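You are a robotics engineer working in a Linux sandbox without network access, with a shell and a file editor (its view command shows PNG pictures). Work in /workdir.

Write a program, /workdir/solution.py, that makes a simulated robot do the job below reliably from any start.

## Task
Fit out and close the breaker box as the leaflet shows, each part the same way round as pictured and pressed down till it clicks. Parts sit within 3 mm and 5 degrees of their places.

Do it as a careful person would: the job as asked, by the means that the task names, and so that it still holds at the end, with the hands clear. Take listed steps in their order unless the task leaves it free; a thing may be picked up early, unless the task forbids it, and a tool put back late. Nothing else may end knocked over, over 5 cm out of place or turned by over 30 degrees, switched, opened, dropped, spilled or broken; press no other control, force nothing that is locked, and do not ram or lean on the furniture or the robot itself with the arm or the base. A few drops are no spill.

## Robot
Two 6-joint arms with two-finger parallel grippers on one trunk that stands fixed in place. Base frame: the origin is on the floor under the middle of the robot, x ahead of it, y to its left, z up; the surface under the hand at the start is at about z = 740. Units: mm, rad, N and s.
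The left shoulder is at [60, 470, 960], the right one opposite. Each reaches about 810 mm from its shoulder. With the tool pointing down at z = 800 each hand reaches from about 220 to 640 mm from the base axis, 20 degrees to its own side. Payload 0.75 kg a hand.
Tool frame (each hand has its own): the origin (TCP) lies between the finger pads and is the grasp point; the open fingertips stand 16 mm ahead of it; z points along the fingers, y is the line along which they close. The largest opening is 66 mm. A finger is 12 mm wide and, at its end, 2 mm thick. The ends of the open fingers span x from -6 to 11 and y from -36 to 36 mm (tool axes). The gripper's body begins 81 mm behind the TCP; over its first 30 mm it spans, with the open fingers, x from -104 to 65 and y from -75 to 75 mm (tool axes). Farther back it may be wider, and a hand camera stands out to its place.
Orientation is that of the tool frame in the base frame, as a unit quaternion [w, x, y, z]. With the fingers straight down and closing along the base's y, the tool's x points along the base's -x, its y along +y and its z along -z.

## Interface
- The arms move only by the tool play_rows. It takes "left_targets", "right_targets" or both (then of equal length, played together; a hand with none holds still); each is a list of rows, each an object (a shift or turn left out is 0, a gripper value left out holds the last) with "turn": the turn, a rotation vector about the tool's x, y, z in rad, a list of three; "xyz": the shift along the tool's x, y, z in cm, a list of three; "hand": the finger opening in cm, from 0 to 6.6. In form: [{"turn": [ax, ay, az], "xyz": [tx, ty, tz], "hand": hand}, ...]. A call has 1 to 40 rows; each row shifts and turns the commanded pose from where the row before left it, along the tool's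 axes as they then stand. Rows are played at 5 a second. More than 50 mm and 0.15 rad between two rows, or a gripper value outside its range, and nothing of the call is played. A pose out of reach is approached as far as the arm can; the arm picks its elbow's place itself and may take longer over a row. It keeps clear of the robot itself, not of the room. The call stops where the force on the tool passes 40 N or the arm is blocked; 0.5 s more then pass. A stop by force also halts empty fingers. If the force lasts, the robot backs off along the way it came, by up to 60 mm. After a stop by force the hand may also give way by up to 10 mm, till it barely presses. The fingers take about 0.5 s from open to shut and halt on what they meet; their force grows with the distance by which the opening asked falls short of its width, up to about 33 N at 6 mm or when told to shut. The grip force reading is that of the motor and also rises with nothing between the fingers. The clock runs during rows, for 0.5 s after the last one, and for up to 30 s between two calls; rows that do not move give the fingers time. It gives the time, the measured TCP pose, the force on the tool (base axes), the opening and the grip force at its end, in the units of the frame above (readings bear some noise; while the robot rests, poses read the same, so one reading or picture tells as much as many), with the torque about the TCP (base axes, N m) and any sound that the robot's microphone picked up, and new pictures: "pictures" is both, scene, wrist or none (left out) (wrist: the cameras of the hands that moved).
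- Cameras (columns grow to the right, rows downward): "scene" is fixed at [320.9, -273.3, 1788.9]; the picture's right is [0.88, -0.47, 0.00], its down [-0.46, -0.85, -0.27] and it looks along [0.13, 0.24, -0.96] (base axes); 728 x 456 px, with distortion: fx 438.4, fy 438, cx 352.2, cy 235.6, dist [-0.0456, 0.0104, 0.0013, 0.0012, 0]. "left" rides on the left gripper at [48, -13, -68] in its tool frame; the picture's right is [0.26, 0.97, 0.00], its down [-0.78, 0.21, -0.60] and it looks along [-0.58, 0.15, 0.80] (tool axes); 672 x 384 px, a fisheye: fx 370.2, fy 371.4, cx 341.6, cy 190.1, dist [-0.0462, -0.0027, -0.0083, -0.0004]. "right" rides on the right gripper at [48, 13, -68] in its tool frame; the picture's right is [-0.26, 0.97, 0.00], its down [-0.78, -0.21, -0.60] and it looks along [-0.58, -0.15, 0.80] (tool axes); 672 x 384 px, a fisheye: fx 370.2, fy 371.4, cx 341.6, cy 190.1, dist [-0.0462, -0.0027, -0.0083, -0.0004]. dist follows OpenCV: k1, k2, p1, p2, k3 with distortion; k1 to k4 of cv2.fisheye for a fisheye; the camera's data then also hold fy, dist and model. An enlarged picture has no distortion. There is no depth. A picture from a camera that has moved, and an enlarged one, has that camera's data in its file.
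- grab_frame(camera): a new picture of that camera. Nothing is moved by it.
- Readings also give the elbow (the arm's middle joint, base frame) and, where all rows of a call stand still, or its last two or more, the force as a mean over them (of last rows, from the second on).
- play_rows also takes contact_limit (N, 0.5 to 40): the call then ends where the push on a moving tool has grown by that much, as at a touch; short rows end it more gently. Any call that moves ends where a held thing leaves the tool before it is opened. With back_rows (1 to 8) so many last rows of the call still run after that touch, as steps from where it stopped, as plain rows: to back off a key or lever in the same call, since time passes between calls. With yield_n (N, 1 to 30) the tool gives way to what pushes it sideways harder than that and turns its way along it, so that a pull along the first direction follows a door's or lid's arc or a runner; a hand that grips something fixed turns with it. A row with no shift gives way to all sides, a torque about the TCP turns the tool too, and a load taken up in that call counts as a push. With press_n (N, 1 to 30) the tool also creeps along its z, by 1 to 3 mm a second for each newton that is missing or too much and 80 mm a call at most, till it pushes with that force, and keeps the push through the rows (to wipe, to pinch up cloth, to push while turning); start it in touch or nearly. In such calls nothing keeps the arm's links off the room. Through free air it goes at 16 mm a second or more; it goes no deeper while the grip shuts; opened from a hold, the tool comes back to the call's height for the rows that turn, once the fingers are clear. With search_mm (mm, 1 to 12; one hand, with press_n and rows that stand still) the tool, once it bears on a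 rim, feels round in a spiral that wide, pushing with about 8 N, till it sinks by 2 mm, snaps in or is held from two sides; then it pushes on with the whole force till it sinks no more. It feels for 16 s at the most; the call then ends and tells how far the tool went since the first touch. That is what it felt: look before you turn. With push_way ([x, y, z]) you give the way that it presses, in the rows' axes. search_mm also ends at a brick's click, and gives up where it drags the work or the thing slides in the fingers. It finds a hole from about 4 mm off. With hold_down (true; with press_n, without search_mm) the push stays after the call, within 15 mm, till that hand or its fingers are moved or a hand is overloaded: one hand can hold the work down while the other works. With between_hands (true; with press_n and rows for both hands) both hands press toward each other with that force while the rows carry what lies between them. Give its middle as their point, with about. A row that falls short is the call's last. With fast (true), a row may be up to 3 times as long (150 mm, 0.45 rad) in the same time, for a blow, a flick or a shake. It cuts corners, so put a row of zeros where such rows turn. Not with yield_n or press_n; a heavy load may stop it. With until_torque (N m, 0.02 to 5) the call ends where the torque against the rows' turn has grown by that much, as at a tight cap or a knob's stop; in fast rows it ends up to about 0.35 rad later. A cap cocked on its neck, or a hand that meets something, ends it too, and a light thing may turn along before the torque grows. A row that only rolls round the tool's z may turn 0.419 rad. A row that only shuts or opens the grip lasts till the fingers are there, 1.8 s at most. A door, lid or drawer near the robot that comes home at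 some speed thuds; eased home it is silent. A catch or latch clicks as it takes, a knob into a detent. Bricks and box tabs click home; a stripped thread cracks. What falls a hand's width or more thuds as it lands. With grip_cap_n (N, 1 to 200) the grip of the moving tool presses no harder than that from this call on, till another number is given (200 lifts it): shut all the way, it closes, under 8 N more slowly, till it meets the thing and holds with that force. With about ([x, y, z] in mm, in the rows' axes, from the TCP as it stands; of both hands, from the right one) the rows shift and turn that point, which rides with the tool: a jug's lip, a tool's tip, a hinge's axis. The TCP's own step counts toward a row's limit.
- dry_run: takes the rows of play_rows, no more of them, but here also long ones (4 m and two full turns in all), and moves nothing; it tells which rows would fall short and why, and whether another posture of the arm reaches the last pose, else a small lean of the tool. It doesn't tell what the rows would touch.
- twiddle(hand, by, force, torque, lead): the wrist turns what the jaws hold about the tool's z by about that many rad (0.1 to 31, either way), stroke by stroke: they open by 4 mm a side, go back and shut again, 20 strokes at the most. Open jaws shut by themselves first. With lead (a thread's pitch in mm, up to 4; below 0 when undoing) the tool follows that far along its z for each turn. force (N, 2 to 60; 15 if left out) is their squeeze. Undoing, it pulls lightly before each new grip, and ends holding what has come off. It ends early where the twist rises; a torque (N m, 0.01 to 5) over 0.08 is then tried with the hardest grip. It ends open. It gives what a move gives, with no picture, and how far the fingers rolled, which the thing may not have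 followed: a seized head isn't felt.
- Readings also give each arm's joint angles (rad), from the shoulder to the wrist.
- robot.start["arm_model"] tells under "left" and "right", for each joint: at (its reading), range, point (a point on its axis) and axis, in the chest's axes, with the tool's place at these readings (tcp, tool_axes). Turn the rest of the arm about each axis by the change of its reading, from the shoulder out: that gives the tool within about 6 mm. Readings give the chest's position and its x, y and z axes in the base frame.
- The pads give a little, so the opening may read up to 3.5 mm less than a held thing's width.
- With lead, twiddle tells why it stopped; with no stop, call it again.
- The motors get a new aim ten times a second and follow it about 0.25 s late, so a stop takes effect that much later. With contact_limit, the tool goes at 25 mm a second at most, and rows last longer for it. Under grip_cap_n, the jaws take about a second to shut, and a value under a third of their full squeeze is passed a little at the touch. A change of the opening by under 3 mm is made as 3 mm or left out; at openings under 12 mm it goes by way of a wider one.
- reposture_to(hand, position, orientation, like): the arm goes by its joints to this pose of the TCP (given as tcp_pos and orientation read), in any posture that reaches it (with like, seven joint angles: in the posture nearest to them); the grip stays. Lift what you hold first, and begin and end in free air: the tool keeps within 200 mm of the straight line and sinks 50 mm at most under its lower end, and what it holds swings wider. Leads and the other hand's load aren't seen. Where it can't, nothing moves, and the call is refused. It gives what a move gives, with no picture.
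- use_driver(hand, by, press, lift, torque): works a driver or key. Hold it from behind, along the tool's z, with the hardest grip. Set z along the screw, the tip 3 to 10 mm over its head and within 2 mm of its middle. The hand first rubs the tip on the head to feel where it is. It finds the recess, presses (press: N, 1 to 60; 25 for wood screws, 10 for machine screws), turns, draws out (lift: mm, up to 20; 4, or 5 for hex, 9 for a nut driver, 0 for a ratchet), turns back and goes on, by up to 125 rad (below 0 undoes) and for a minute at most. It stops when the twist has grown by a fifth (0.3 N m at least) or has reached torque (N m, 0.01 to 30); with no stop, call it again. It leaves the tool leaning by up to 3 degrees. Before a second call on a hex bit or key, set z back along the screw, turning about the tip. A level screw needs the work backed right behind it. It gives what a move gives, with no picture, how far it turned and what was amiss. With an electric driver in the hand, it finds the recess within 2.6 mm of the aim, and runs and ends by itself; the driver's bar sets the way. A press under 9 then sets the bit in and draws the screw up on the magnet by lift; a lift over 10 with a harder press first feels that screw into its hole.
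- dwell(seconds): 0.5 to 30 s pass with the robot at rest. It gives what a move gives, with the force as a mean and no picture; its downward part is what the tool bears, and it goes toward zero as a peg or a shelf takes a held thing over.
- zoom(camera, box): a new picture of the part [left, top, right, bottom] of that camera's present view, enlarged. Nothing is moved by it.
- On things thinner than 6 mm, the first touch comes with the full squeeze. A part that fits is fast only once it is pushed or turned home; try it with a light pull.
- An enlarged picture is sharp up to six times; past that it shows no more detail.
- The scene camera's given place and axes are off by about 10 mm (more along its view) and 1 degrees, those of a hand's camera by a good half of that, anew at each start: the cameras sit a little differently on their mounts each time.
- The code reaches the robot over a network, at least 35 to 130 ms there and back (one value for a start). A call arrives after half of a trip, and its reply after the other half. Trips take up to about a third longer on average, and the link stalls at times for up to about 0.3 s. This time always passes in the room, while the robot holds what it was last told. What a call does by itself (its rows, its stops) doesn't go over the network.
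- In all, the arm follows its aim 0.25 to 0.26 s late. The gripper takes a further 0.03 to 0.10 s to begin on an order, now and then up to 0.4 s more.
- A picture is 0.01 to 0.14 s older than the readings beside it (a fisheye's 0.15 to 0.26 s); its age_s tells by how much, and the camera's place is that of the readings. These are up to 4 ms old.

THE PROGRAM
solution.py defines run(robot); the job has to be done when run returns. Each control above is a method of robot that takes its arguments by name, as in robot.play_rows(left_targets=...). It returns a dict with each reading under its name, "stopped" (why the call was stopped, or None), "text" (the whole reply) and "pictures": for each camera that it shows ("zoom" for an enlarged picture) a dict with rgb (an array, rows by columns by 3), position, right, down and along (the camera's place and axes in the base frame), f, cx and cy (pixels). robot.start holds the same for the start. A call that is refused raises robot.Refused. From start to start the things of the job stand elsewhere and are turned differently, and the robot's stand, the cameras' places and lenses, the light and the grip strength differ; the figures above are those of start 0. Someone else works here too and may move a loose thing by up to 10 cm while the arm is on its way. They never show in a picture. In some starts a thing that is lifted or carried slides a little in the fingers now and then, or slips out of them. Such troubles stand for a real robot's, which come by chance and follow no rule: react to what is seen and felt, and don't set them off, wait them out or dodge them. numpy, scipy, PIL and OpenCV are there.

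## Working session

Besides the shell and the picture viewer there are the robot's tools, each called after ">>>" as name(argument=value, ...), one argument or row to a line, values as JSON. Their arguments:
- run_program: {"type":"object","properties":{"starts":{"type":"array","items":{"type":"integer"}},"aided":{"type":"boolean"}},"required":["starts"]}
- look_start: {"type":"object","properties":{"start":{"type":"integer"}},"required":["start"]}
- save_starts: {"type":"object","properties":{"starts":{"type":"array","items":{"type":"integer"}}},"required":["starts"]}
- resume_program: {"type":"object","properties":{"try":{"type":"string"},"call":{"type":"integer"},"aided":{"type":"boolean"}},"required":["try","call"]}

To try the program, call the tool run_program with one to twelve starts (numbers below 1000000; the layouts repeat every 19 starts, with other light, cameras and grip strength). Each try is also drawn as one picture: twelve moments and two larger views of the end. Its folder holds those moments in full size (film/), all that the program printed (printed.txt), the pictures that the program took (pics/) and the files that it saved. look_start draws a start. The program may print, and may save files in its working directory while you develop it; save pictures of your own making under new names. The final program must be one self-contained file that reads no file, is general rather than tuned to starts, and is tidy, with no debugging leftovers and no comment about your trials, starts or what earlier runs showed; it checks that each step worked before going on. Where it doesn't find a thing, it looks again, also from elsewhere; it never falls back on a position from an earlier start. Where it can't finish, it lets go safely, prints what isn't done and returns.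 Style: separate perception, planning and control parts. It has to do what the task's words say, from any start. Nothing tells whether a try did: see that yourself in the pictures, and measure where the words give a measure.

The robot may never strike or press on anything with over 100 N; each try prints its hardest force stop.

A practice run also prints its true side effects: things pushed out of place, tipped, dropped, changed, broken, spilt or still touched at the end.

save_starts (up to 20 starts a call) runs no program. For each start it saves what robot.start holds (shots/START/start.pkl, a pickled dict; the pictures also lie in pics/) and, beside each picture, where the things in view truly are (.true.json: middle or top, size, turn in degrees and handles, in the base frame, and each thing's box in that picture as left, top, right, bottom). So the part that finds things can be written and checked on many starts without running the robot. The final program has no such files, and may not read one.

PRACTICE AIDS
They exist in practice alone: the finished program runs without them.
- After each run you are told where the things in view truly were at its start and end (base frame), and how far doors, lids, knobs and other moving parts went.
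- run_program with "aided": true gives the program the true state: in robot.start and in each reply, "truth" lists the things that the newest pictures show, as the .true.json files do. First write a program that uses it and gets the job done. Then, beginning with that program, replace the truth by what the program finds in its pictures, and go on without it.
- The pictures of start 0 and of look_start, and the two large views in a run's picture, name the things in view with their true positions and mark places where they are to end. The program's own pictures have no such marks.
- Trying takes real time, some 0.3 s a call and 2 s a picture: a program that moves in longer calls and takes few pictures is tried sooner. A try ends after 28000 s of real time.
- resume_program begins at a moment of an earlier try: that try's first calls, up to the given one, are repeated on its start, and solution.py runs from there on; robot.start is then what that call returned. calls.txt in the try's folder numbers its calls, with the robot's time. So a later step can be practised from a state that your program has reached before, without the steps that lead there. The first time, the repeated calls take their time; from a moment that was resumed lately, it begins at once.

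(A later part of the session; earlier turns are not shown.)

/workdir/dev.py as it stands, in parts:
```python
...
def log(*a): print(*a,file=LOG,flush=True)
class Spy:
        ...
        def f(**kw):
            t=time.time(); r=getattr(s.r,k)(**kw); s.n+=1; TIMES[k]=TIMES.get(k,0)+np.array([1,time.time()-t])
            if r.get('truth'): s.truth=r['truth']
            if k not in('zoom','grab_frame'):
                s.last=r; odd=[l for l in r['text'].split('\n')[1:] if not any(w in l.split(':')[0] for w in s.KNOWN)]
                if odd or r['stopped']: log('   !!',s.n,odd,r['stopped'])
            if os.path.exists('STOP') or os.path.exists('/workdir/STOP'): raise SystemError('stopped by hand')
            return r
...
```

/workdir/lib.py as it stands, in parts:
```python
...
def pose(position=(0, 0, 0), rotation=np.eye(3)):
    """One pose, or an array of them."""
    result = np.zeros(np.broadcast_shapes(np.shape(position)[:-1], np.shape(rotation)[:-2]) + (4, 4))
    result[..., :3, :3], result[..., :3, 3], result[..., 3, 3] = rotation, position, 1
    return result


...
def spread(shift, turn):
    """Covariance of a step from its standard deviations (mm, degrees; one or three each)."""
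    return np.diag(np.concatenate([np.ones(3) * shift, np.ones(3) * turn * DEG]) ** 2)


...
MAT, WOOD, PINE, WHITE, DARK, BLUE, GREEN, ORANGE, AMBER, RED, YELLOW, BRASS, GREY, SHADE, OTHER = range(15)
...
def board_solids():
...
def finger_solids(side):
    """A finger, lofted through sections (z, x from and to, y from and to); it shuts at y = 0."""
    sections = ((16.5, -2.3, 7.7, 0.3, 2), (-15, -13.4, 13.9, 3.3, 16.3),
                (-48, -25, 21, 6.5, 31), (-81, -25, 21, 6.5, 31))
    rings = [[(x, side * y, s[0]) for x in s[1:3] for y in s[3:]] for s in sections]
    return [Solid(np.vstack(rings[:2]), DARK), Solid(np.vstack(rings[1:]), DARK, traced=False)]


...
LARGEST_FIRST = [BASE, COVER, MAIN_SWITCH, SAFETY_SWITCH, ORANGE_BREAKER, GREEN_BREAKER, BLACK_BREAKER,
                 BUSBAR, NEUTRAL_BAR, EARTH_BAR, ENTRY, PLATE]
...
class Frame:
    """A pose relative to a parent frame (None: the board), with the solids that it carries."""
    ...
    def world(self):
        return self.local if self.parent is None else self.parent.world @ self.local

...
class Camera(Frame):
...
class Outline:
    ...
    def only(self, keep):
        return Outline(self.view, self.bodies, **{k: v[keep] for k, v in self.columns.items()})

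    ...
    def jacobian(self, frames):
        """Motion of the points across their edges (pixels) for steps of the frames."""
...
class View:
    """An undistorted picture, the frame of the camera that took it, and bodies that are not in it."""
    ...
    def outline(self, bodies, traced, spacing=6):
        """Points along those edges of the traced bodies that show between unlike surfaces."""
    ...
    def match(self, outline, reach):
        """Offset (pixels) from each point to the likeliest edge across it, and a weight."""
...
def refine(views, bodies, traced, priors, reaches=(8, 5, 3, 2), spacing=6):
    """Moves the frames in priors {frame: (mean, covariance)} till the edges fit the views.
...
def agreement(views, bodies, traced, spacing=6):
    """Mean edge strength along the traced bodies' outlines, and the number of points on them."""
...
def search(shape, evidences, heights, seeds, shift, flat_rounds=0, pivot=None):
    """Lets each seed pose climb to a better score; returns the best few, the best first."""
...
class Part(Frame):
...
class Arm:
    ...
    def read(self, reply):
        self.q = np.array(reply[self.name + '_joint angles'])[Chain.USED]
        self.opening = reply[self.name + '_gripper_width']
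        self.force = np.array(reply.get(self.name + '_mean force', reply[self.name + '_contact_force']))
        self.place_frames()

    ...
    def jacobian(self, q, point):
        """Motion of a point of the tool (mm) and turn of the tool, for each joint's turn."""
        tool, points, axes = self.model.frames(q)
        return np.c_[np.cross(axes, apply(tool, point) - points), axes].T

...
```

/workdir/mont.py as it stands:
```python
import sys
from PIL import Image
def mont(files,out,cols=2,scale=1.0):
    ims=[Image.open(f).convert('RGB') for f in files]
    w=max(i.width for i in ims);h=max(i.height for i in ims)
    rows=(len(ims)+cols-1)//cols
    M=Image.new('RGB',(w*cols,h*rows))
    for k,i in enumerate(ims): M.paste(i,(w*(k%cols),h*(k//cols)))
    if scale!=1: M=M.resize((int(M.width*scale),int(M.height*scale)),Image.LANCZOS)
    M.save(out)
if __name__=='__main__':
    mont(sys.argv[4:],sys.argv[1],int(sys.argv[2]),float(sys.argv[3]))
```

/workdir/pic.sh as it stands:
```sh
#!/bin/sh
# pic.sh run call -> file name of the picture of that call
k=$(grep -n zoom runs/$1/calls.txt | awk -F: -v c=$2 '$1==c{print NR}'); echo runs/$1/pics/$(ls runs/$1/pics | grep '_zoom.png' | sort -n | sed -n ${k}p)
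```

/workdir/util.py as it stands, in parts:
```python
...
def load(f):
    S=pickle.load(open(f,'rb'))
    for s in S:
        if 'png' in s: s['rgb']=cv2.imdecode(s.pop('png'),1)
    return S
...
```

```bash
cd /workdir && cp -r src bak/src024b && sed -n '1,342p' src/d_vision.py
```

```text
# ======================================================================================
# Perception: fitting models to pictures
# ======================================================================================

# Each material's hue as (log red/green, log blue/green), its scatter in hue and in saturation,
# and the range of its log brightness.
COLOURS = {MAT: (-0.325, -0.02, 0.035, 0.04, 3.3, 5.2), WOOD: (0.155, -0.47, 0.04, 0.06, 3.6, 5.6),
           PINE: (0.02, -0.17, 0.035, 0.04, 4.1, 5.7), WHITE: (-0.05, -0.01, 0.045, 0.04, 4.3, 6.0),
           DARK: (-0.03, -0.01, 0.07, 0.06, 2.0, 4.6), BLUE: (-0.72, 0.42, 0.12, 0.18, 3.2, 5.3),
           GREEN: (-0.88, -0.44, 0.07, 0.22, 3.4, 5.4), ORANGE: (0.6, -0.37, 0.13, 0.1, 3.6, 5.3),
           AMBER: (0.5, -1.05, 0.1, 0.2, 3.6, 5.4), RED: (1.08, -0.17, 0.1, 0.15, 2.8, 4.7),
           YELLOW: (0.09, -1.05, 0.07, 0.18, 3.9, 5.7), BRASS: (0.05, -0.3, 0.09, 0.25, 3.2, 5.6),
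           GREY: (-0.05, 0.02, 0.07, 0.06, 2.2, 4.85), SHADE: (-0.05, -0.15, 0.2, 0.2, 2.0, 4.15)}
HUE_STEP, HUE_BINS, SHADE_STEP, SHADE_BINS = 0.02, 160, 0.15, 42
GLARE = 0  # the code of an overexposed pixel


def colour_table():
    """For each material and each quantised colour: how well they go together (0 to 250)."""
    hues = (np.arange(HUE_BINS) - HUE_BINS // 2) * HUE_STEP
    a, b, shade = np.meshgrid(hues, hues, np.arange(SHADE_BINS) * SHADE_STEP, indexing='ij')
    table = np.full((OTHER + 1, a.size), 125, np.uint8)
    grain = 1.8 * np.exp(-shade)
    for material, (red, blue, across, along, darkest, brightest) in COLOURS.items():
        c, s = unit([red, blue])
        distance = ((((a - red) * c + (b - blue) * s) / np.hypot(along, grain)) ** 2
                    + (((a - red) * s - (b - blue) * c) / np.hypot(across, grain)) ** 2
                    + ((shade - np.clip(shade, darkest, brightest)) / 0.09) ** 2)
        table[material] = (250 / (1 + (distance / 7) ** 2)).ravel()
    table[[WHITE, PINE], GLARE] = 250
    return table


COLOUR_TABLE = colour_table()


def hue_and_shade(rgb):
    log = np.log(rgb.astype(np.float32) + 8)
    return cv2.transform(log, np.float32([[1, -1, 0], [0, -1, 1], [0, 1, 0]]))


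def colour_codes(colours):
    hue = np.clip(colours[..., :2] / HUE_STEP + HUE_BINS // 2 + 0.5, 0, HUE_BINS - 1).astype(np.int32)
    shade = np.clip(colours[..., 2] / SHADE_STEP + 0.5, 0, SHADE_BINS - 1).astype(np.int32)
    return (hue[..., 0] * HUE_BINS + hue[..., 1]) * SHADE_BINS + shade


def colour_cast(colours, guess):
    """A picture's cast and exposure: the shift that makes mat, wood and white look as they should."""
    colours = colours[::8, ::8].reshape(-1, 3)
    if guess is None:
        def fit(cast):
            return np.log(COLOUR_TABLE[[[MAT], [WOOD], [WHITE]], colour_codes(colours - cast)].mean(1)
                          + 5).sum() - 4 * np.dot(cast, cast)
        shifts = np.arange(-0.24, 0.25, 0.03)
        guess = np.array(max(itertools.product(shifts, shifts, [0]), key=fit))
    mat = colours[np.linalg.norm((colours - guess)[:, :2] - COLOURS[MAT][:2], axis=1) < 0.08]
    if len(mat) < 0.05 * len(colours):
        return guess
    return np.r_[np.median(mat[:, :2], axis=0) - COLOURS[MAT][:2], np.percentile(mat[:, 2], 70) - 4.86]


class Frame:
    """A pose relative to a parent frame (None: the board), with the solids that it carries."""

    def __init__(self, local, parent=None, solids=()):
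        self.local, self.parent, self.solids = local, parent, list(solids)

    @property
    def world(self):
        return self.local if self.parent is None else self.parent.world @ self.local

    def chain(self):
        return [self] + (self.parent.chain() if self.parent else [])

    def attach(self, parent):
        self.local = self.world if parent is None else inv(parent.world) @ self.world
        self.parent = parent


class Camera(Frame):
    tint = None


def camera_pose(picture):
    axes = np.stack([picture['right'], picture['down'], picture['along']], axis=1)
    return pose(picture['position'], Rotation.from_matrix(axes).as_matrix())


def sample(image, pixels):
    flat = pixels.reshape(len(pixels), -1, 2).astype(np.float32)
    values = cv2.remap(image, flat, None, cv2.INTER_LINEAR, borderMode=cv2.BORDER_REPLICATE)
    return values.reshape(pixels.shape[:-1] + image.shape[2:])


class Outline:
    """Points on the visible edges of some bodies in one view."""

    def __init__(self, view, bodies, **columns):
        self.view, self.bodies, self.columns = view, bodies, columns
        self.__dict__.update(columns)

    def __len__(self):
        return len(self.owner)

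    def only(self, keep):
        return Outline(self.view, self.bodies, **{k: v[keep] for k, v in self.columns.items()})

    def in_camera(self):
        to_camera = inv(self.view.camera.world)
        poses = np.array([to_camera @ b.world for b in self.bodies])[self.owner]
        return np.einsum('nij,nj->ni', poses[:, :3, :3], self.point) + poses[:, :3, 3]

    def sway(self, frame):
        """For each point 1, -1 or 0: it moves in the picture with, against or not with the frame."""
        carried = np.array([frame in b.chain() for b in self.bodies], int)
        return carried[self.owner] - (frame in self.view.camera.chain())

    def jacobian(self, frames):
        """Motion of the points across their edges (pixels) for steps of the frames."""
        p = self.in_camera()
        slope = np.c_[self.normal, -(self.normal * p[:, :2]).sum(1) / p[:, 2]] * (self.view.f / p[:, 2:])
        blocks = []
        for frame in frames:
            to_frame = inv(frame.world) @ self.view.camera.world
            s = slope @ to_frame[:3, :3].T
            blocks.append(np.c_[s, np.cross(apply(to_frame, p), s)] * self.sway(frame)[:, None])
        return np.hstack(blocks)


class View:
    """An undistorted picture, the frame of the camera that took it, and bodies that are not in it."""

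    def __init__(self, picture, camera, unseen=()):
        self.camera, self.rgb, self.unseen = camera, picture['rgb'], unseen
        self.f, self.centre = picture['f'], np.array([picture['cx'], picture['cy']])
        self.size = np.array(self.rgb.shape[1::-1])
        smooth = cv2.GaussianBlur(self.rgb.astype(np.float32), (0, 0), 0.8)
        log, colours = np.log(smooth + 20), hue_and_shade(smooth)
        self.gradient = [cv2.Sobel(log, -1, dx, 1 - dx, scale=1 / 8) for dx in (1, 0)]
        tint = colour_cast(colours, camera.tint)
        camera.tint = tint if camera.tint is None else 0.7 * camera.tint + 0.3 * tint
        colours -= np.float32(np.r_[tint[:2], (tint[2] + camera.tint[2]) / 2])
        self.codes = colour_codes(colours)
        self.codes[cv2.inRange(smooth, (238, 238, 215), (256,) * 3) > 0] = GLARE

    def likeness(self, materials, pixels):
        """How well the colours at the pixels go with the materials."""
        u, v = (np.clip(pixels[..., i] + 0.5, 0, self.size[i] - 1).astype(int) for i in (0, 1))
        return COLOUR_TABLE[materials, self.codes[v, u]] * np.float32(1 / 250)

    def pixels(self, in_camera):
        return self.centre + self.f * in_camera[..., :2] / np.maximum(in_camera[..., 2:], 1)

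    def project(self, points):
        return self.pixels(apply(inv(self.camera.world), points))

    def rays(self, pixels):
        return np.concatenate([(pixels - self.centre) / self.f, np.ones_like(pixels[..., :1])], -1)

    def on_plane(self, pixels, height):
        camera = self.camera.world
        rays = self.rays(np.asarray(pixels, float)) @ camera[:3, :3].T
        return camera[:3, 3] + rays * (height - camera[2, 3]) / rays[..., 2:]

    def shows(self, pixels, margin=0):
        return ((pixels >= margin) & (pixels <= self.size - 1 - margin)).all(-1)

    def placed(self, bodies):
        """The solids that reach into the picture, in the camera's frame."""
        to_camera, result = inv(self.camera.world), []
        for index, body in enumerate(bodies):
            a = to_camera @ body.world
            for solid in () if body in self.unseen else body.solids:
                vertices = apply(a, solid.vertices)
                pixels = self.pixels(vertices)
                low, high = pixels.min(0), pixels.max(0)
                if vertices[:, 2].max() > 5 and (high > 0).all() and (low < self.size).all():
                    normals = solid.planes[:, :3] @ a[:3, :3].T
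                    result.append((index, solid, vertices, normals,
                                   solid.planes[:, 3] - normals @ a[:3, 3], low, high))
        return result

    def cast(self, placed, pixels):
        """For each pixel: the nearest solid's index (-1: none), its depth and its normal."""
        rays, u, v = np.float32(self.rays(pixels)), pixels[:, 0], pixels[:, 1]
        hit, depth, facing = np.full(len(u), -1), np.full(len(u), 1e5), np.zeros((len(u), 3))
        for k, (_, _, _, normals, heights, low, high) in enumerate(placed):
            near = np.flatnonzero((u >= low[0]) & (u <= high[0]) & (v >= low[1]) & (v <= high[1]))
            if not len(near):
                continue
            slope = rays[near] @ np.float32(normals.T)
            t = np.float32(-heights) / np.where(slope == 0, 1e-12, slope)
            entering = np.where(slope < 0, t, -1e9)
            first, last = entering.max(1), np.where(slope < 0, 1e9, t).min(1)
            good = (first < last) & (first > 0) & (first < depth[near])
            near = near[good]
            hit[near], depth[near], facing[near] = k, first[good], normals[entering[good].argmax(1)]
        return hit, depth, facing

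    def outline(self, bodies, traced, spacing=6):
        """Points along those edges of the traced bodies that show between unlike surfaces."""
        placed = self.placed(bodies)
        ends, local, source = [np.zeros((0, 2, 3))], [np.zeros((0, 2, 3))], [np.zeros(0, int)]
        for k, (index, solid, vertices, _, heights, _, _) in enumerate(placed):
            if bodies[index] in traced:
                edges = solid.edges[(heights[solid.edges[:, 2:]] > 0).any(1), :2]
                ends.append(vertices[edges])
                local.append(solid.vertices[edges])
                source.append(np.full(len(edges), k))
        ends, local, source = map(np.concatenate, (ends, local, source))
        along = ends[:, 1] - ends[:, 0]
        middle = ends.mean(1)
        extent = np.linalg.norm(np.cross(along, middle), axis=1) / (middle ** 2).sum(1) * self.f
        counts = np.minimum(np.round(extent / spacing), 150).astype(int)
        edge = np.repeat(np.arange(len(ends)), counts)
        share = ((np.arange(len(edge)) - (np.cumsum(counts) - counts)[edge] + 0.5) / counts[edge])[:, None]
        points = ends[edge, 0] + share * along[edge]
        keep = (points[:, 2] > 20) & self.shows(self.pixels(points), 4)
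        edge, share, points = edge[keep], share[keep], points[keep]
        pixels = self.pixels(points)
        normal = unit(np.cross(points, along[edge])[:, :2])
        hit, depth, facing = (a.reshape(3, len(edge), *a.shape[1:]) for a in self.cast(
            placed, np.concatenate([pixels - 0.7 * normal, pixels + 0.7 * normal, pixels])))
        visible = (depth[2] > points[:, 2] - 0.3) & (hit[:2] == source[edge]).any(0)
        hit, depth = hit[:2], depth[:2]
        materials = np.array([p[1].material for p in placed] + [OTHER])[hit]
        unlike = ((materials[0] != materials[1]) | ((facing[0] * facing[1]).sum(1) < 0.6)
                  | (np.ptp(depth, axis=0) > 2 + 8 * points[:, 2] / self.f))
        owner = np.array([p[0] for p in placed] + [0], int)[source[edge]]
        return Outline(self, bodies, owner=owner, edge=edge, normal=normal, sides=materials.T,
                       solid=np.array([p[1] for p in placed] + [None])[source[edge]],
                       point=local[edge, 0] * (1 - share) + local[edge, 1] * share).only(visible & unlike)

    def strength(self, outline, pixels):
        """How much the picture looks like the outline's edges (0 to 1), and the bare contrast."""
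        gu, gv = (sample(g, pixels) for g in self.gradient)
        nu, nv = (outline.normal[:, i, None, None] for i in (0, 1))
        across, along = gu * nu + gv * nv, gu * nv - gv * nu
        contrast = np.sqrt(np.maximum((across ** 2).sum(-1) - 3 * (along ** 2).sum(-1), 0))
        result = contrast / (contrast + np.where(outline.sides[:, :1] == outline.sides[:, 1:], 0.04, 0.08))
        for side, away in enumerate((-2.5, 2.5)):
            like = self.likeness(outline.sides[:, side, None], pixels + away * outline.normal[:, None])
            result *= 0.35 + 0.65 * maximum_filter1d(like, 3)
        return result, contrast

    def match(self, outline, reach):
        """Offset (pixels) from each point to the likeliest edge across it, and a weight."""
        offsets = np.arange(-reach - 1, reach + 1.1, 0.5 if reach < 5 else 1.0)
        pixels = self.pixels(outline.in_camera())[:, None] + offsets[:, None] * outline.normal[:, None]
        raw = np.stack(self.strength(outline, pixels), -1)
        total, count = raw.copy(), np.ones((len(raw), 1, 1))
        for lag in (1, 2):
            same = (outline.edge[lag:] == outline.edge[:-lag])[:, None, None]
            total[lag:] += same * raw[:-lag]
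            total[:-lag] += same * raw[lag:]
            count[lag:] += same
            count[:-lag] += same
        score, contrast = np.moveaxis(total / count, -1, 0)
        left, mid, right = contrast[:, :-2], contrast[:, 1:-1], contrast[:, 2:]
        peaks = score[:, 1:-1] * (mid >= left) * (mid > right)
        best = (peaks * np.exp(-0.7 * (offsets[1:-1] / reach) ** 2)).argmax(1)
        a, b, c, weight = (s[np.arange(len(best)), best] for s in (left, mid, right, peaks))
        fine = np.clip(0.5 * (a - c) / np.minimum(a - 2 * b + c, -1e-6), -0.5, 0.5)
        return offsets[best + 1] + fine * (offsets[1] - offsets[0]), weight

    def grid(self, step, low=(0, 0), high=(1e4, 1e4)):
        """Pixels (row, column, 2) at even steps within a box."""
        low, high = np.maximum(low, 0), np.minimum(high, self.size - 1)
        return np.stack(np.meshgrid(*[np.arange(a, b, step) for a, b in zip(low, high)]), -1).astype(float)


def align(view, bodies, frame, covariance, rounds=7, tries=1500):
    """Moves a frame that carries the view's camera till the colours roughly fit the bodies."""
    rng = np.random.default_rng(0)
    placed, grid = view.placed(bodies), view.grid(4)
    pixels = grid[::2, ::2].reshape(-1, 2)
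    hit, depth, _ = view.cast(placed, pixels)
    materials = np.array([OTHER if frame in bodies[p[0]].chain() else p[1].material
                          for p in placed] + [OTHER])[hit]
    present = [m for m in np.unique(materials) if m not in (OTHER, BRASS, DARK, GREY)]
    if not present:
        return
    chosen = [rng.permutation(np.flatnonzero(materials == m)) for m in present]
    chosen = np.concatenate([c[:int(3 * np.sqrt(len(c)))] for c in chosen])
    layer = np.searchsorted(present, materials[chosen])
    mount = inv(frame.world) @ view.camera.world
    points = apply(mount, view.rays(pixels[chosen]) * depth[chosen, None])
    maps = [view.likeness(m, grid) for m in present]
    mean, scatter, stiffness = np.zeros(6), covariance * 1.5, np.linalg.inv(covariance)
    for _ in range(rounds):
        steps = rng.multivariate_normal(mean, scatter, tries)
        moved = (points - steps[:, None, :3]) @ Rotation.from_rotvec(steps[:, 3:]).as_matrix()
        at = view.pixels(apply(inv(mount), moved)) / 4
        blur = np.clip(0.15 * np.median(at.std(0)), 0.6, 5)
        stack = np.array([cv2.GaussianBlur(m, (0, 0), blur) for m in maps])
        u, v = (np.clip(at[..., i] + 0.5, 0, stack.shape[2 - i] - 1).astype(int) for i in (0, 1))
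        score = stack[layer, v, u].mean(1) - 0.001 * ((steps @ stiffness) * steps).sum(1)
        best = steps[np.argsort(-score)[:tries // 50]]
        mean, scatter = best[:10].mean(0), np.cov(best.T) + 0.08 * scatter
    frame.local = nudged(frame.local, mean)


def refine(views, bodies, traced, priors, reaches=(8, 5, 3, 2), spacing=6):
    """Moves the frames in priors {frame: (mean, covariance)} till the edges fit the views.

    Returns the information matrix that the pictures give about these frames.
    """
    frames = list(priors)
    stiffness = block_diag(*[np.linalg.inv(priors[f][1]) for f in frames])
    information = np.zeros_like(stiffness)
    for stage, reach in enumerate(reaches):
        if stage % 2 == 0:
            outlines = [o for o in (v.outline(bodies, traced, spacing) for v in views) if len(o)]
        if not outlines:
            break
        jacobian = np.vstack([o.jacobian(frames) for o in outlines])
        offset, weight = np.hstack([o.view.match(o, reach) for o in outlines])
        weight = weight * np.hstack([np.bincount(o.edge)[o.edge] ** -0.4 for o in outlines])
        pull = np.hstack([difference(f.local, priors[f][0]) for f in frames])
        step = np.zeros(len(pull))
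        for width in reach * np.array([1, 0.6, 0.4, 0.3]):
            w = weight / (1 + ((offset - jacobian @ step) / width) ** 2) ** 2 / max(width, 0.8) ** 2
            information = jacobian.T @ (w[:, None] * jacobian)
            step = np.linalg.solve(information + stiffness, jacobian.T @ (w * offset) + stiffness @ pull)
        for frame, part in zip(frames, step.reshape(-1, 6)):
            frame.local = nudged(frame.local, part)
    return information


def agreement(views, bodies, traced, spacing=6):
    """Mean edge strength along the traced bodies' outlines, and the number of points on them."""
    scores = [np.zeros(0)]
    for view in views:
        outline = view.outline(bodies, traced, spacing)
        if len(outline):
            offset, weight = view.match(outline, 2)
            scores.append(weight * np.exp(-(offset / 1.5) ** 2))
    scores = np.concatenate(scores)
    return scores.sum() / (len(scores) + 3), len(scores)
```

```bash
cd /workdir && cat src/e_search.py
```

```text
# ======================================================================================
# Perception: finding parts
# ======================================================================================

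class Relief:
    """The height of everything on the table, cell by cell."""

    CELL, LOW, SIZE = 1.5, np.array([-420, -660]), (560, 880)

    def __init__(self, bodies, heights=None):
        self.heights = np.full(self.SIZE, -8, np.float32) if heights is None else heights.copy()
        for body in bodies:
            placed = body.world
            for solid in body.solids:
                self.add(solid, placed)

    def add(self, solid, placed):
        cells = (apply(placed, solid.vertices)[:, :2] - self.LOW) / self.CELL
        (i, j), (k, m) = np.clip(np.ceil([cells.min(0), cells.max(0)]), 0, self.SIZE).astype(int)
        normals = solid.planes[:, :3] @ placed[:3, :3].T
        x, y = self.LOW[0] + self.CELL * np.arange(i, k)[:, None], self.LOW[1] + self.CELL * np.arange(j, m)
        top, bottom = 1e4, -1e4
        for (a, b, c), d in zip(normals, solid.planes[:, 3] - normals @ placed[:3, 3]):
            z = -(a * x + b * y + d) / (c + 1e-9)
            top, bottom = (np.minimum(top, z), bottom) if c > -1e-9 else (top, np.maximum(bottom, z))
        np.maximum(self.heights[i:k, j:m], np.where(top >= bottom, top, -8), out=self.heights[i:k, j:m])

    @classmethod
    def cells(cls, x, y):
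        i, j = (np.clip((v - np.float32(cls.LOW[n])) / cls.CELL + 0.5, 0, cls.SIZE[n] - 1).astype(np.int32)
                for n, v in enumerate((x, y)))
        return i * cls.SIZE[1] + j

    @classmethod
    def places(cls):
        return cls.LOW + cls.CELL * np.indices(cls.SIZE, np.float32).transpose(1, 2, 0)

    def widened(self, by):
        return cv2.dilate(self.heights, disc(by / self.CELL))

    def without_ridges(self):
        return cv2.morphologyEx(self.heights, cv2.MORPH_OPEN, disc(2))


def disc(radius):
    offsets = np.arange(-int(radius), int(radius) + 1)
    return np.uint8(np.hypot(offsets[:, None], offsets) <= radius + 0.3)


def near_board(points):
    """A weight that is 1 on the board and fades beside it."""
    return 1 / (1 + ((np.maximum(abs(points[..., :2]) - (190, 440), 0) / 70) ** 2).sum(-1))


class Evidence:
    """What a view shows that the known bodies do not account for."""

    def __init__(self, view, bodies, step=3):
        self.view, self.step, self.grid = view, step, view.grid(step)
        placed = view.placed(bodies)
        hit, depth, facing = view.cast(placed, self.grid.reshape(-1, 2))
        self.depth = np.float32(depth.reshape(self.grid.shape[:2]))
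        self.materials = np.array([p[1].material for p in placed] + [WOOD])[hit].reshape(self.depth.shape)
        self.owners = np.array([p[0] for p in placed] + [-1])[hit].reshape(self.depth.shape)
        upright = (facing @ view.camera.world[2, :3] < 0.5).reshape(self.depth.shape) & (self.materials != WOOD)
        self.explained = np.maximum.reduce([self.materials == OTHER, view.likeness(self.materials, self.grid),
                                            upright * view.likeness(SHADE, self.grid)])
        self.maps = {}

    def gain(self, material, blur):
        """For each cell, the worth of covering it with a lit face and with one that may be in shade."""
        if (material, blur) not in self.maps:
            lit = self.view.likeness(material, self.grid) * (1 - 0.5 * self.explained) - 0.15 - 0.35 * self.explained
            shaded = np.maximum(lit, 0.8 * self.view.likeness(SHADE, self.grid) - 0.6)
            self.maps[material, blur] = [cv2.GaussianBlur(g, (0, 0), blur).ravel() for g in (lit, shaded)]
        return self.maps[material, blur]

    def edges(self, blur):
        """For each of eight directions: how near each cell is to an edge that runs that way."""
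        if blur not in self.maps:
            gu, gv = self.view.gradient
            uu, uv, vv = (cv2.blur(cv2.transform(p, np.ones((1, 3))), (self.step | 1,) * 2)[::self.step, ::self.step]
                          [:self.depth.shape[0], :self.depth.shape[1]] for p in (gu * gu, gu * gv, gv * gv))
            layers = []
            for angle in np.arange(8) * np.float32(np.pi / 8):
                across = np.float32(np.sin(angle) ** 2 * uu - np.sin(2 * angle) * uv + np.cos(angle) ** 2 * vv)
                contrast = np.sqrt(np.maximum(6 * across - 5 * (uu + vv), 0))
                layers.append(cv2.GaussianBlur(cv2.dilate(contrast / (contrast + 0.1), disc(blur)), (0, 0), blur))
            self.maps[blur] = np.reshape(layers, (8, -1))
        return self.maps[blur]

    def cells(self, in_camera, points):
        """For each pose and point: its cell in the grid, whether it shows there, and its ray."""
        x, y, z = apply_all(in_camera, points)
        x, y, (rows, columns) = x / np.maximum(z, 1), y / np.maximum(z, 1), self.depth.shape
        u, v = (np.float32(self.view.f / self.step) * c + np.float32(middle / self.step + 0.5)
                for c, middle in zip((x, y), self.view.centre))
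        inside = (u >= 0) & (u < columns) & (v >= 0) & (v < rows)
        cells = (v.astype(np.int32) * columns + u.astype(np.int32)) * inside
        return cells, inside & (z < self.depth.ravel()[cells] + 6), x, y

    def viewpoints(self, shape, poses):
        in_camera = inv(self.view.camera.world) @ poses
        eye = -np.einsum('nji,nj->ni', in_camera[:, :3, :3], in_camera[:, :3, 3]) - shape.middle
        return np.float32(in_camera), eye, (eye @ SIGHT_LINES.T).argmax(1)

    def exposed(self, shape, poses):
        """For each pose and each point of the shape's faces: its cell, and how much of it shows."""
        in_camera, eye, line = self.viewpoints(shape, poses)
        cells, shows, _, _ = self.cells(in_camera, shape.points)
        planes = np.c_[shape.normals, ((shape.middle - shape.points) * shape.normals).sum(1)]
        facing = np.float32(np.c_[eye, np.ones(len(eye))] / np.linalg.norm(eye, axis=1)[:, None]) @ np.float32(planes.T)
        return cells, shape.exposure[line] * np.maximum(facing, 0) * shows

    def colour_score(self, shape, poses, blur=0.6):
        """How much more of the picture is accounted for if the shape lies in each of the poses."""
        cells, weight = self.exposed(shape, poses)
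        materials, layer = np.unique(shape.materials, return_inverse=True)
        gains = np.concatenate([self.gain(m, blur) for m in materials])
        layer = 2 * layer + (poses[:, 2, :3] @ shape.normals.T < 0.5)
        return (weight * gains[layer, cells]).sum(1) / (0.5 + 0.5 * weight.sum(1))

    def edge_score(self, shape, poses, blur):
        in_camera, _, line = self.viewpoints(shape, poses)
        cells, shows, x, y = self.cells(in_camera, shape.edge_points)
        dx, dy, dz = in_camera[:, :3, shape.edge_axes].transpose(1, 0, 2)
        direction = (np.arctan2(dy - y * dz, dx - x * dz) * (8 / np.pi) + 16.5).astype(np.int32) & 7
        return (shape.edge_exposure[line] * np.where(shows, self.edges(blur)[direction, cells], 0.15)).sum(1)

    def score(self, shape, poses, blur=0.6):
        return self.colour_score(shape, poses, blur) + self.edge_score(shape, poses, blur)

    def support(self, part):
        """The share of the part that shows, and how well its mark, its body and all round it fit in colour."""
        placed, shape = self.view.placed([part]), part.shape
        hit, depth, facing = self.view.cast(placed, self.grid.reshape(-1, 2))
        shows = (hit >= 0) & (depth < self.depth.ravel() + 6)
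        if not shows.any():
            return 0, 0, 0, 0
        materials, pixels = np.array([p[1].material for p in placed])[hit[shows]], self.grid.reshape(-1, 2)[shows]
        weight = np.where(facing[shows] @ self.view.camera.world[2, :3] < 0.5, 0.3, 1)
        like = self.view.likeness(materials, pixels)
        groups = [weight * (materials == m) for m in (shape.mark, shape.material)]
        inner, outer = (cv2.dilate(np.uint8(hit >= 0).reshape(self.depth.shape), disc(r)) for r in (3, 6))
        outline = cv2.convexHull(np.float32(self.view.project(apply(part.world, shape.corners))))
        return (min(shows.sum() * self.step ** 2 / cv2.contourArea(outline), 1),
                *[(w @ like + 0.2) / (w.sum() + 0.6) for w in groups],
                (self.explained * (outer - inner)).sum() / ((outer - inner).sum() + 1))

    def leads(self, shape, material, count):
        """Pixels at which one material of the shape may be, the likeliest first."""
        fresh = 1 - cv2.dilate(self.explained, disc(0.8))
        per_mm = self.view.f / self.step / np.percentile(self.depth, 25)

        def share(of, size):
            return cv2.GaussianBlur(fresh * self.view.likeness(of, self.grid), (0, 0), size * per_mm)

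        size = np.sqrt(shape.areas[material] / 4)
        response = share(material, size / 5) - 0.8 * share(material, min(size, 50))
        response *= np.minimum(1, 8 * share(shape.material, shape.radius / 2))
        response *= near_board(self.view.on_plane(self.grid, 20))
        peaks = response >= cv2.dilate(response, disc(np.clip(size / 2, 12, 25) * per_mm))
        peaks &= response > max(0.015, 0.15 * response.max())
        return self.grid[peaks][np.argsort(-response[peaks])[:count]]


def lay_down(shape, poses, heights):
    """The poses lowered onto the relief, and how far (rad) the part could still tip from each."""
    x, y, z = apply_all(poses, shape.skin)
    air = z - heights.ravel()[Relief.cells(x, y)]
    drop = air.min(1, keepdims=True)
    air, x, y = air - drop + 0.3, x - x.mean(1, keepdims=True), y - y.mean(1, keepdims=True)
    hinges = np.float32(unit(poses[:, :2, :3].transpose(2, 0, 1) + 1e-6)).transpose(0, 2, 1)[..., None]
    slopes = [(c * y - s * x) / air for c, s in (*hinges, (0, 1), (1, 0))]
    prop = np.min([np.minimum(s.max(1), -s.min(1)) for s in slopes], axis=0)
    return shifted(poses, -drop * Z), np.arctan2(1, np.maximum(prop, 1))


def search(shape, evidences, heights, seeds, shift, flat_rounds=0, pivot=None):
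    """Lets each seed pose climb to a better score; returns the best few, the best first."""
    rng, pivot = np.random.default_rng(0), shape.middle if pivot is None else pivot
    for stage in range(flat_rounds + 6):
        brood, shrink = np.clip(800 // len(seeds), 8, 60), 0.72 ** stage
        poses = np.repeat(seeds, brood, 0)
        steps = rng.normal(size=(len(poses), 6)) * [shift, shift, 0, 7 * DEG, 7 * DEG, 12 * DEG] * shrink
        steps[::1 if stage < flat_rounds else 2, 3:5] = steps[::brood] = 0
        poses = pose(poses[:, :3] @ np.r_[pivot, 1] + steps[:, :3],
                     Rotation.from_rotvec(steps[:, 3:]).as_matrix() @ poses[:, :3, :3]) @ pose(-pivot)
        poses, tipping = lay_down(shape, poses, heights)
        scores = np.mean([e.score(shape, poses, 1.5 if stage < 3 else 0.6) for e in evidences], 0)
        scores -= 0.4 * tipping + 0.4 * shape.oddness(poses)
        best = scores.reshape(-1, brood).argmax(1) + brood * np.arange(len(seeds))
        seeds = poses[best[np.argsort(-scores[best])[:max(len(seeds) * 3 // 5, 10)]]]
    return seeds


def guess_poses(shape, material, evidence, heights, pixel):
    """The best score for the shape with that material near a pixel, and the poses that come near it."""
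    points, level = shape.points[shape.materials == material], 20
    centre = points.mean(0)
    for _ in range(3):
        seeds = pose(evidence.view.on_plane(pixel, level), shape.turns) @ pose(-centre)
        level = lay_down(shape, seeds, heights)[0][:, 2:3] @ np.r_[centre, 1]
    seeds = search(shape, [evidence], heights, seeds, 2 + points.std(0).max() / 3, 2, centre)
    return evidence.score(shape, seeds[:1])[0], seeds


def guess_stands(shape, evidence):
    """Scores and poses for the shape standing between each pair of the board's rails that fits it."""
    pairs = [pose([x, y, 0], YAWS[::6]) for x, y, gap in STANDS if shape.material == WHITE and 0 < gap - shape.high[1] < 1.2]
    return [(evidence.score(shape, pair).max(), pair) for pair in pairs]


def unlike_poses(shape, poses, count):
    kept = []
    for candidate in poses:
        gaps = [apart(k, shape.nearest(candidate, k)) for k in kept]
        if all(shift > 2 or turn > 6 * DEG for shift, turn in gaps):
            kept.append(candidate)
    return kept[:count]


class Part(Frame):
    def __init__(self, shape, placed):
        super().__init__(placed, None, shape.solids)
        self.shape, self.missed = shape, []
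        self.close_up = self.gripped = None

    @property
    def middle(self):
        return apply(self.world, self.shape.middle)

    def leeway(self, shift, turn):
        """Covariance of the part's pose from deviations about its middle, along the board's axes."""
        carry = adjoint(inv(self.world) @ pose(self.middle))
        return carry @ spread(shift, turn) @ carry.T


def locate(part, views, others, heights, seeds):
    """Fits a lying part to the views, starting from the seed poses.

    Returns how well it fits, and how well its mark does.
    """
    shape, results = part.shape, []
    evidences = [Evidence(view, others) for view in views]
    if shape.radius < 40:
        rolls = [rot(a * DEG * np.eye(3)[np.argmax(shape.high - shape.low)]) for a in range(30, 360, 30)]
        seeds = np.concatenate([seeds[:5], seeds[0] @ pose(shape.middle, rolls) @ pose(-shape.middle)])
    starts = unlike_poses(shape, search(shape, evidences, heights, seeds, 3.5), 6 if shape.radius < 40 else 3)
    for start in starts + [lay_down(shape, shape.upright(starts[0])[None], heights)[0][0]] * (shape is PLATE):
        part.local = start
        refine(views, others + [part], [part], {part: (start, part.leeway((2, 2, 0.6), (3, 3, 5)))}, spacing=4)
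        edges = agreement(views, others + [part], [part], 4)[0]
        gain = np.mean([e.colour_score(shape, part.local[None])[0] for e in evidences])
        odd = 1.2 * lay_down(shape, start[None], heights)[1] + 0.5 * shape.oddness(part.local[None])
        trace('lead   cand', part.local[2, :3], gain, edges, odd)
        results.append((gain + 3 * edges - odd[0], edges, part.local))
    _, edges, part.local = max(results, key=lambda r: r[0])
    shown, mark, body, surround = np.array([e.support(part) for e in evidences]).T
    trace('  fit', shown, mark, body, surround, edges)
    if shown.max() < 0.15:
        return 0, 0
    return edges * np.sqrt(body[shown >= 0.15].min()) * (0.2 + 0.8 * surround.max()), mark.max()
```

```bash
cd /workdir && python3 - <<'EOF'
import pickle,numpy as np
np.set_printoptions(precision=1,suppress=True)
for n in (956,997,1011):
    d=pickle.load(open(f'runs/024_start85/s{n:04d}.pkl','rb'))
    print(d['cam'][:3,3],[(a,b[:3,3],c) for a,b,c in d['parts'] if 'switch' in a or 'orange' in a or (c and 'black' in a)])
    print(d['arms'][0][0][:3])
EOF
python3 mont.py tmp/m.png 2 0.9 runs/024_start85/v0956.jpg runs/024_start85/v0997.jpg
```

```text
[-28.2  97.6 103.1] [('main switch', array([-20.8,  81.8,   9.3]), True), ('safety switch', array([-20.7,  45.8,   9.2]), True), ('orange breaker', array([-20.2,  19.2,  18.9]), True)]
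[[ -0.    1.   -0.  -16. ]
 [  0.8   0.   -0.6  25.3]
 [ -0.6  -0.1  -0.8  88.2]]
[-26.6  79.2 103.3] [('main switch', array([-20.4,  81.9,   9.5]), True), ('safety switch', array([-20.4,  45.9,   9.3]), True), ('orange breaker', array([-20.4,  18.9,   9.2]), True), ('black breaker', array([-18.8,  -0. ,  19.1]), True)]
[[ -0.    1.   -0.  -14.8]
 [  0.8  -0.   -0.6   6.7]
 [ -0.6  -0.1  -0.8  88.9]]
[-28.2  81.5 104.9] [('main switch', array([-19.8,  81.6,   9.5]), True), ('safety switch', array([-19.7,  45.6,   9.4]), True), ('orange breaker', array([-19.6,  18.6,   9.3]), True), ('black breaker', array([-20.2,   1.3,  21.6]), True)]
[[ -0.    1.   -0.  -16.1]
 [  0.8   0.   -0.6   8.9]
 [ -0.6  -0.1  -0.8  91.3]]
```

View /workdir/tmp/m.png

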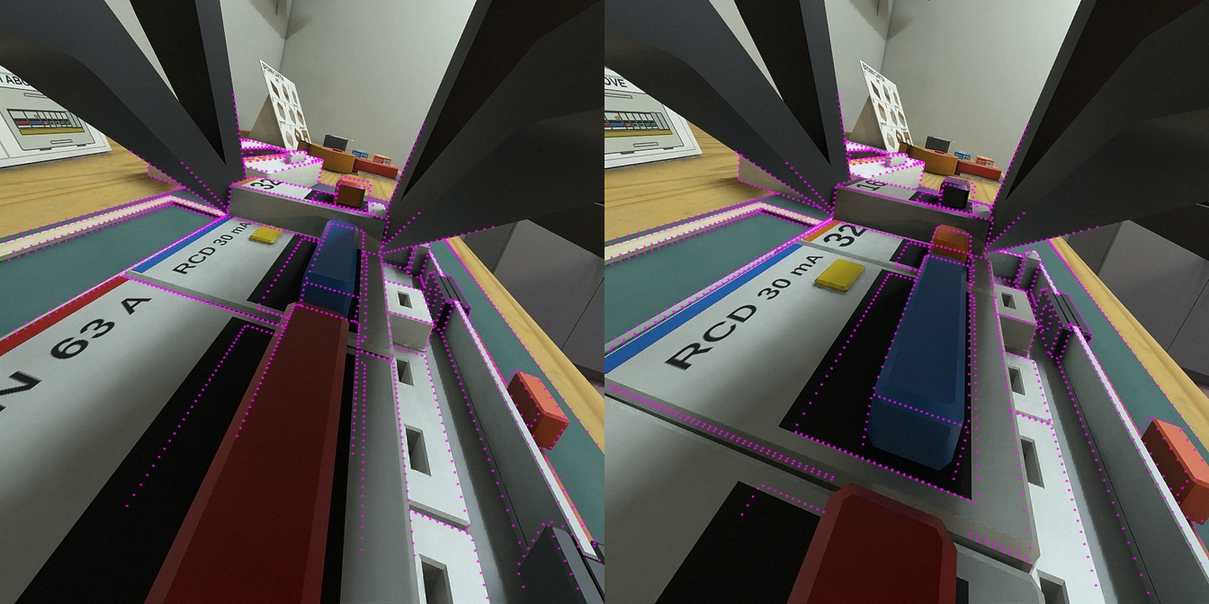

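```bash
cd /workdir
cat > tmp/views.py <<'EOF'
from lib import *
import pickle,json,glob,os,re
from PIL import Image
np.set_printoptions(precision=2,suppress=True,linewidth=170)
def pics(run):
    calls=[i+1 for i,l in enumerate(open(f'runs/{run}/calls.txt')) if 'zoom' in l]
    fs=sorted(glob.glob(f'runs/{run}/pics/*_zoom.png'),key=lambda f:int(os.path.basename(f).split('_')[0]))
    return dict(zip(calls,fs))
def picture(f):
    j=json.load(open(f[:-3]+'json')); j['rgb']=np.array(Image.open(f).convert('RGB')); return j
SH={s.name:s for s in LARGEST_FIRST}
def restore(run,n,P=None):
    d=pickle.load(open(f'runs/{run}/s{n:04d}.pkl','rb')); P=P or pics(run)
    cam=Camera(d['cam']); cam.tint=d['tint']; v=View(picture(P[n]),cam)
    parts=[Part(SH[a],b) for a,b,c in d['parts']]
    bodies=[Frame(pose(),None,board_solids())]+parts+[Frame(t@pose(Y*s*o/2),None,finger_solids(s)) for t,o,_ in d['arms'] for s in(-1,1)]
    return v,bodies,parts,d
EOF
cat > tmp/x.py <<'EOF'
exec(open('tmp/views.py').read())
res={}
for run in ('024_start68','024_start74','024_start82','023_start63'):
    P=pics(run)
    ns=[int(l.split()[0]) for l in open(f'runs/{run}/log.txt') if re.search(r'(lying|carrying) <(main|safety|orange|black|green)',l)]
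    for n in ns[::2]:
        if n not in P: continue
        v,bodies,parts,d=restore(run,n,P)
        for p in parts:
            if len(p.solids)==6 and p.shape.material==WHITE and np.linalg.norm(p.middle-v.camera.world[:3,3])<170:
                full=p.solids; p.solids=full[:4]+full[5:]
                refine([v],bodies,[p],{p:(p.local,spread(0.7,0.7))},(5,3,2))
                p.solids=full
                if agreement([v],bodies,[p])[0]<0.3: continue
                o=v.outline(bodies,[p],5)
                for k in (4,5):
                    q=o.only(o.solid==full[k])
                    if not len(q): continue
                    off,w=v.match(q,14); J=q.jacobian([p])
                    for e in np.unique(q.edge):
                        m=q.edge==e; pt=q.point[m]
                        if m.sum()<3 or w[m].mean()<0.3: continue
                        al=np.ptp(pt,axis=0).argmax()
                        if al==2: continue
                        ax=1-al; val=pt[0,ax]; est=val+np.median(off[m]/J[m,ax])
                        if ax==1: val,est=p.shape.high[1]-abs(val),p.shape.high[1]-abs(est)
                        res.setdefault((k,round(p.shape.high[1]),ax,round(val,1),round(pt[0,2])),[]).append(est)
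for k in sorted(res): print(k,len(res[k]),np.percentile(res[k],[25,50,75]))
EOF
python3 - < tmp/x.py
```

```text
(4, 9, np.int64(0), np.float64(-18.5), 64) 48 [-17.63 -17.36 -16.95]
(4, 9, np.int64(0), np.float64(-1.0), 64) 110 [0.16 0.6  1.01]
(4, 9, np.int64(1), np.float64(2.0), 64) 204 [2.04 2.23 2.47]
(4, 18, np.int64(0), np.float64(-18.5), 64) 37 [-17.55 -17.45 -17.08]
(4, 18, np.int64(0), np.float64(-1.0), 64) 25 [0.43 0.52 0.94]
(4, 18, np.int64(1), np.float64(2.0), 64) 64 [1.49 2.04 2.3 ]
(5, 9, np.int64(0), np.float64(-16.3), 64) 6 [-15.62 -15.42 -15.19]
(5, 9, np.int64(0), np.float64(-16.3), 70) 47 [-15.82 -15.2  -14.94]
(5, 9, np.int64(0), np.float64(-16.3), 71) 6 [-15.89 -15.33 -14.99]
(5, 9, np.int64(0), np.float64(-7.7), 64) 43 [-8.49 -7.97 -7.63]
(5, 9, np.int64(0), np.float64(-7.7), 70) 53 [-8.05 -7.69 -7.05]
(5, 9, np.int64(0), np.float64(-7.7), 71) 7 [-8.04 -7.79 -7.23]
(5, 9, np.int64(1), np.float64(2.8), 64) 43 [2.52 2.89 3.36]
(5, 9, np.int64(1), np.float64(2.8), 70) 116 [2.23 2.76 2.97]
(5, 9, np.int64(1), np.float64(2.8), 71) 13 [2.16 2.77 3.61]
(5, 18, np.int64(0), np.float64(-16.3), 64) 8 [-15.3  -14.93 -14.69]
(5, 18, np.int64(0), np.float64(-16.3), 70) 31 [-16.01 -15.57 -15.14]
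(5, 18, np.int64(0), np.float64(-16.3), 71) 4 [-16.07 -15.94 -15.5 ]
(5, 18, np.int64(0), np.float64(-7.7), 64) 5 [-7.1  -7.01 -6.84]
(5, 18, np.int64(0), np.float64(-7.7), 70) 28 [-7.67 -7.02 -6.86]
(5, 18, np.int64(0), np.float64(-7.7), 71) 2 [-7.57 -7.54 -7.51]
(5, 18, np.int64(1), np.float64(2.8), 64) 16 [2.1  2.59 2.93]
(5, 18, np.int64(1), np.float64(2.8), 70) 52 [2.52 2.71 2.99]
(5, 18, np.int64(1), np.float64(2.8), 71) 3 [3.2  3.6  4.41]
```

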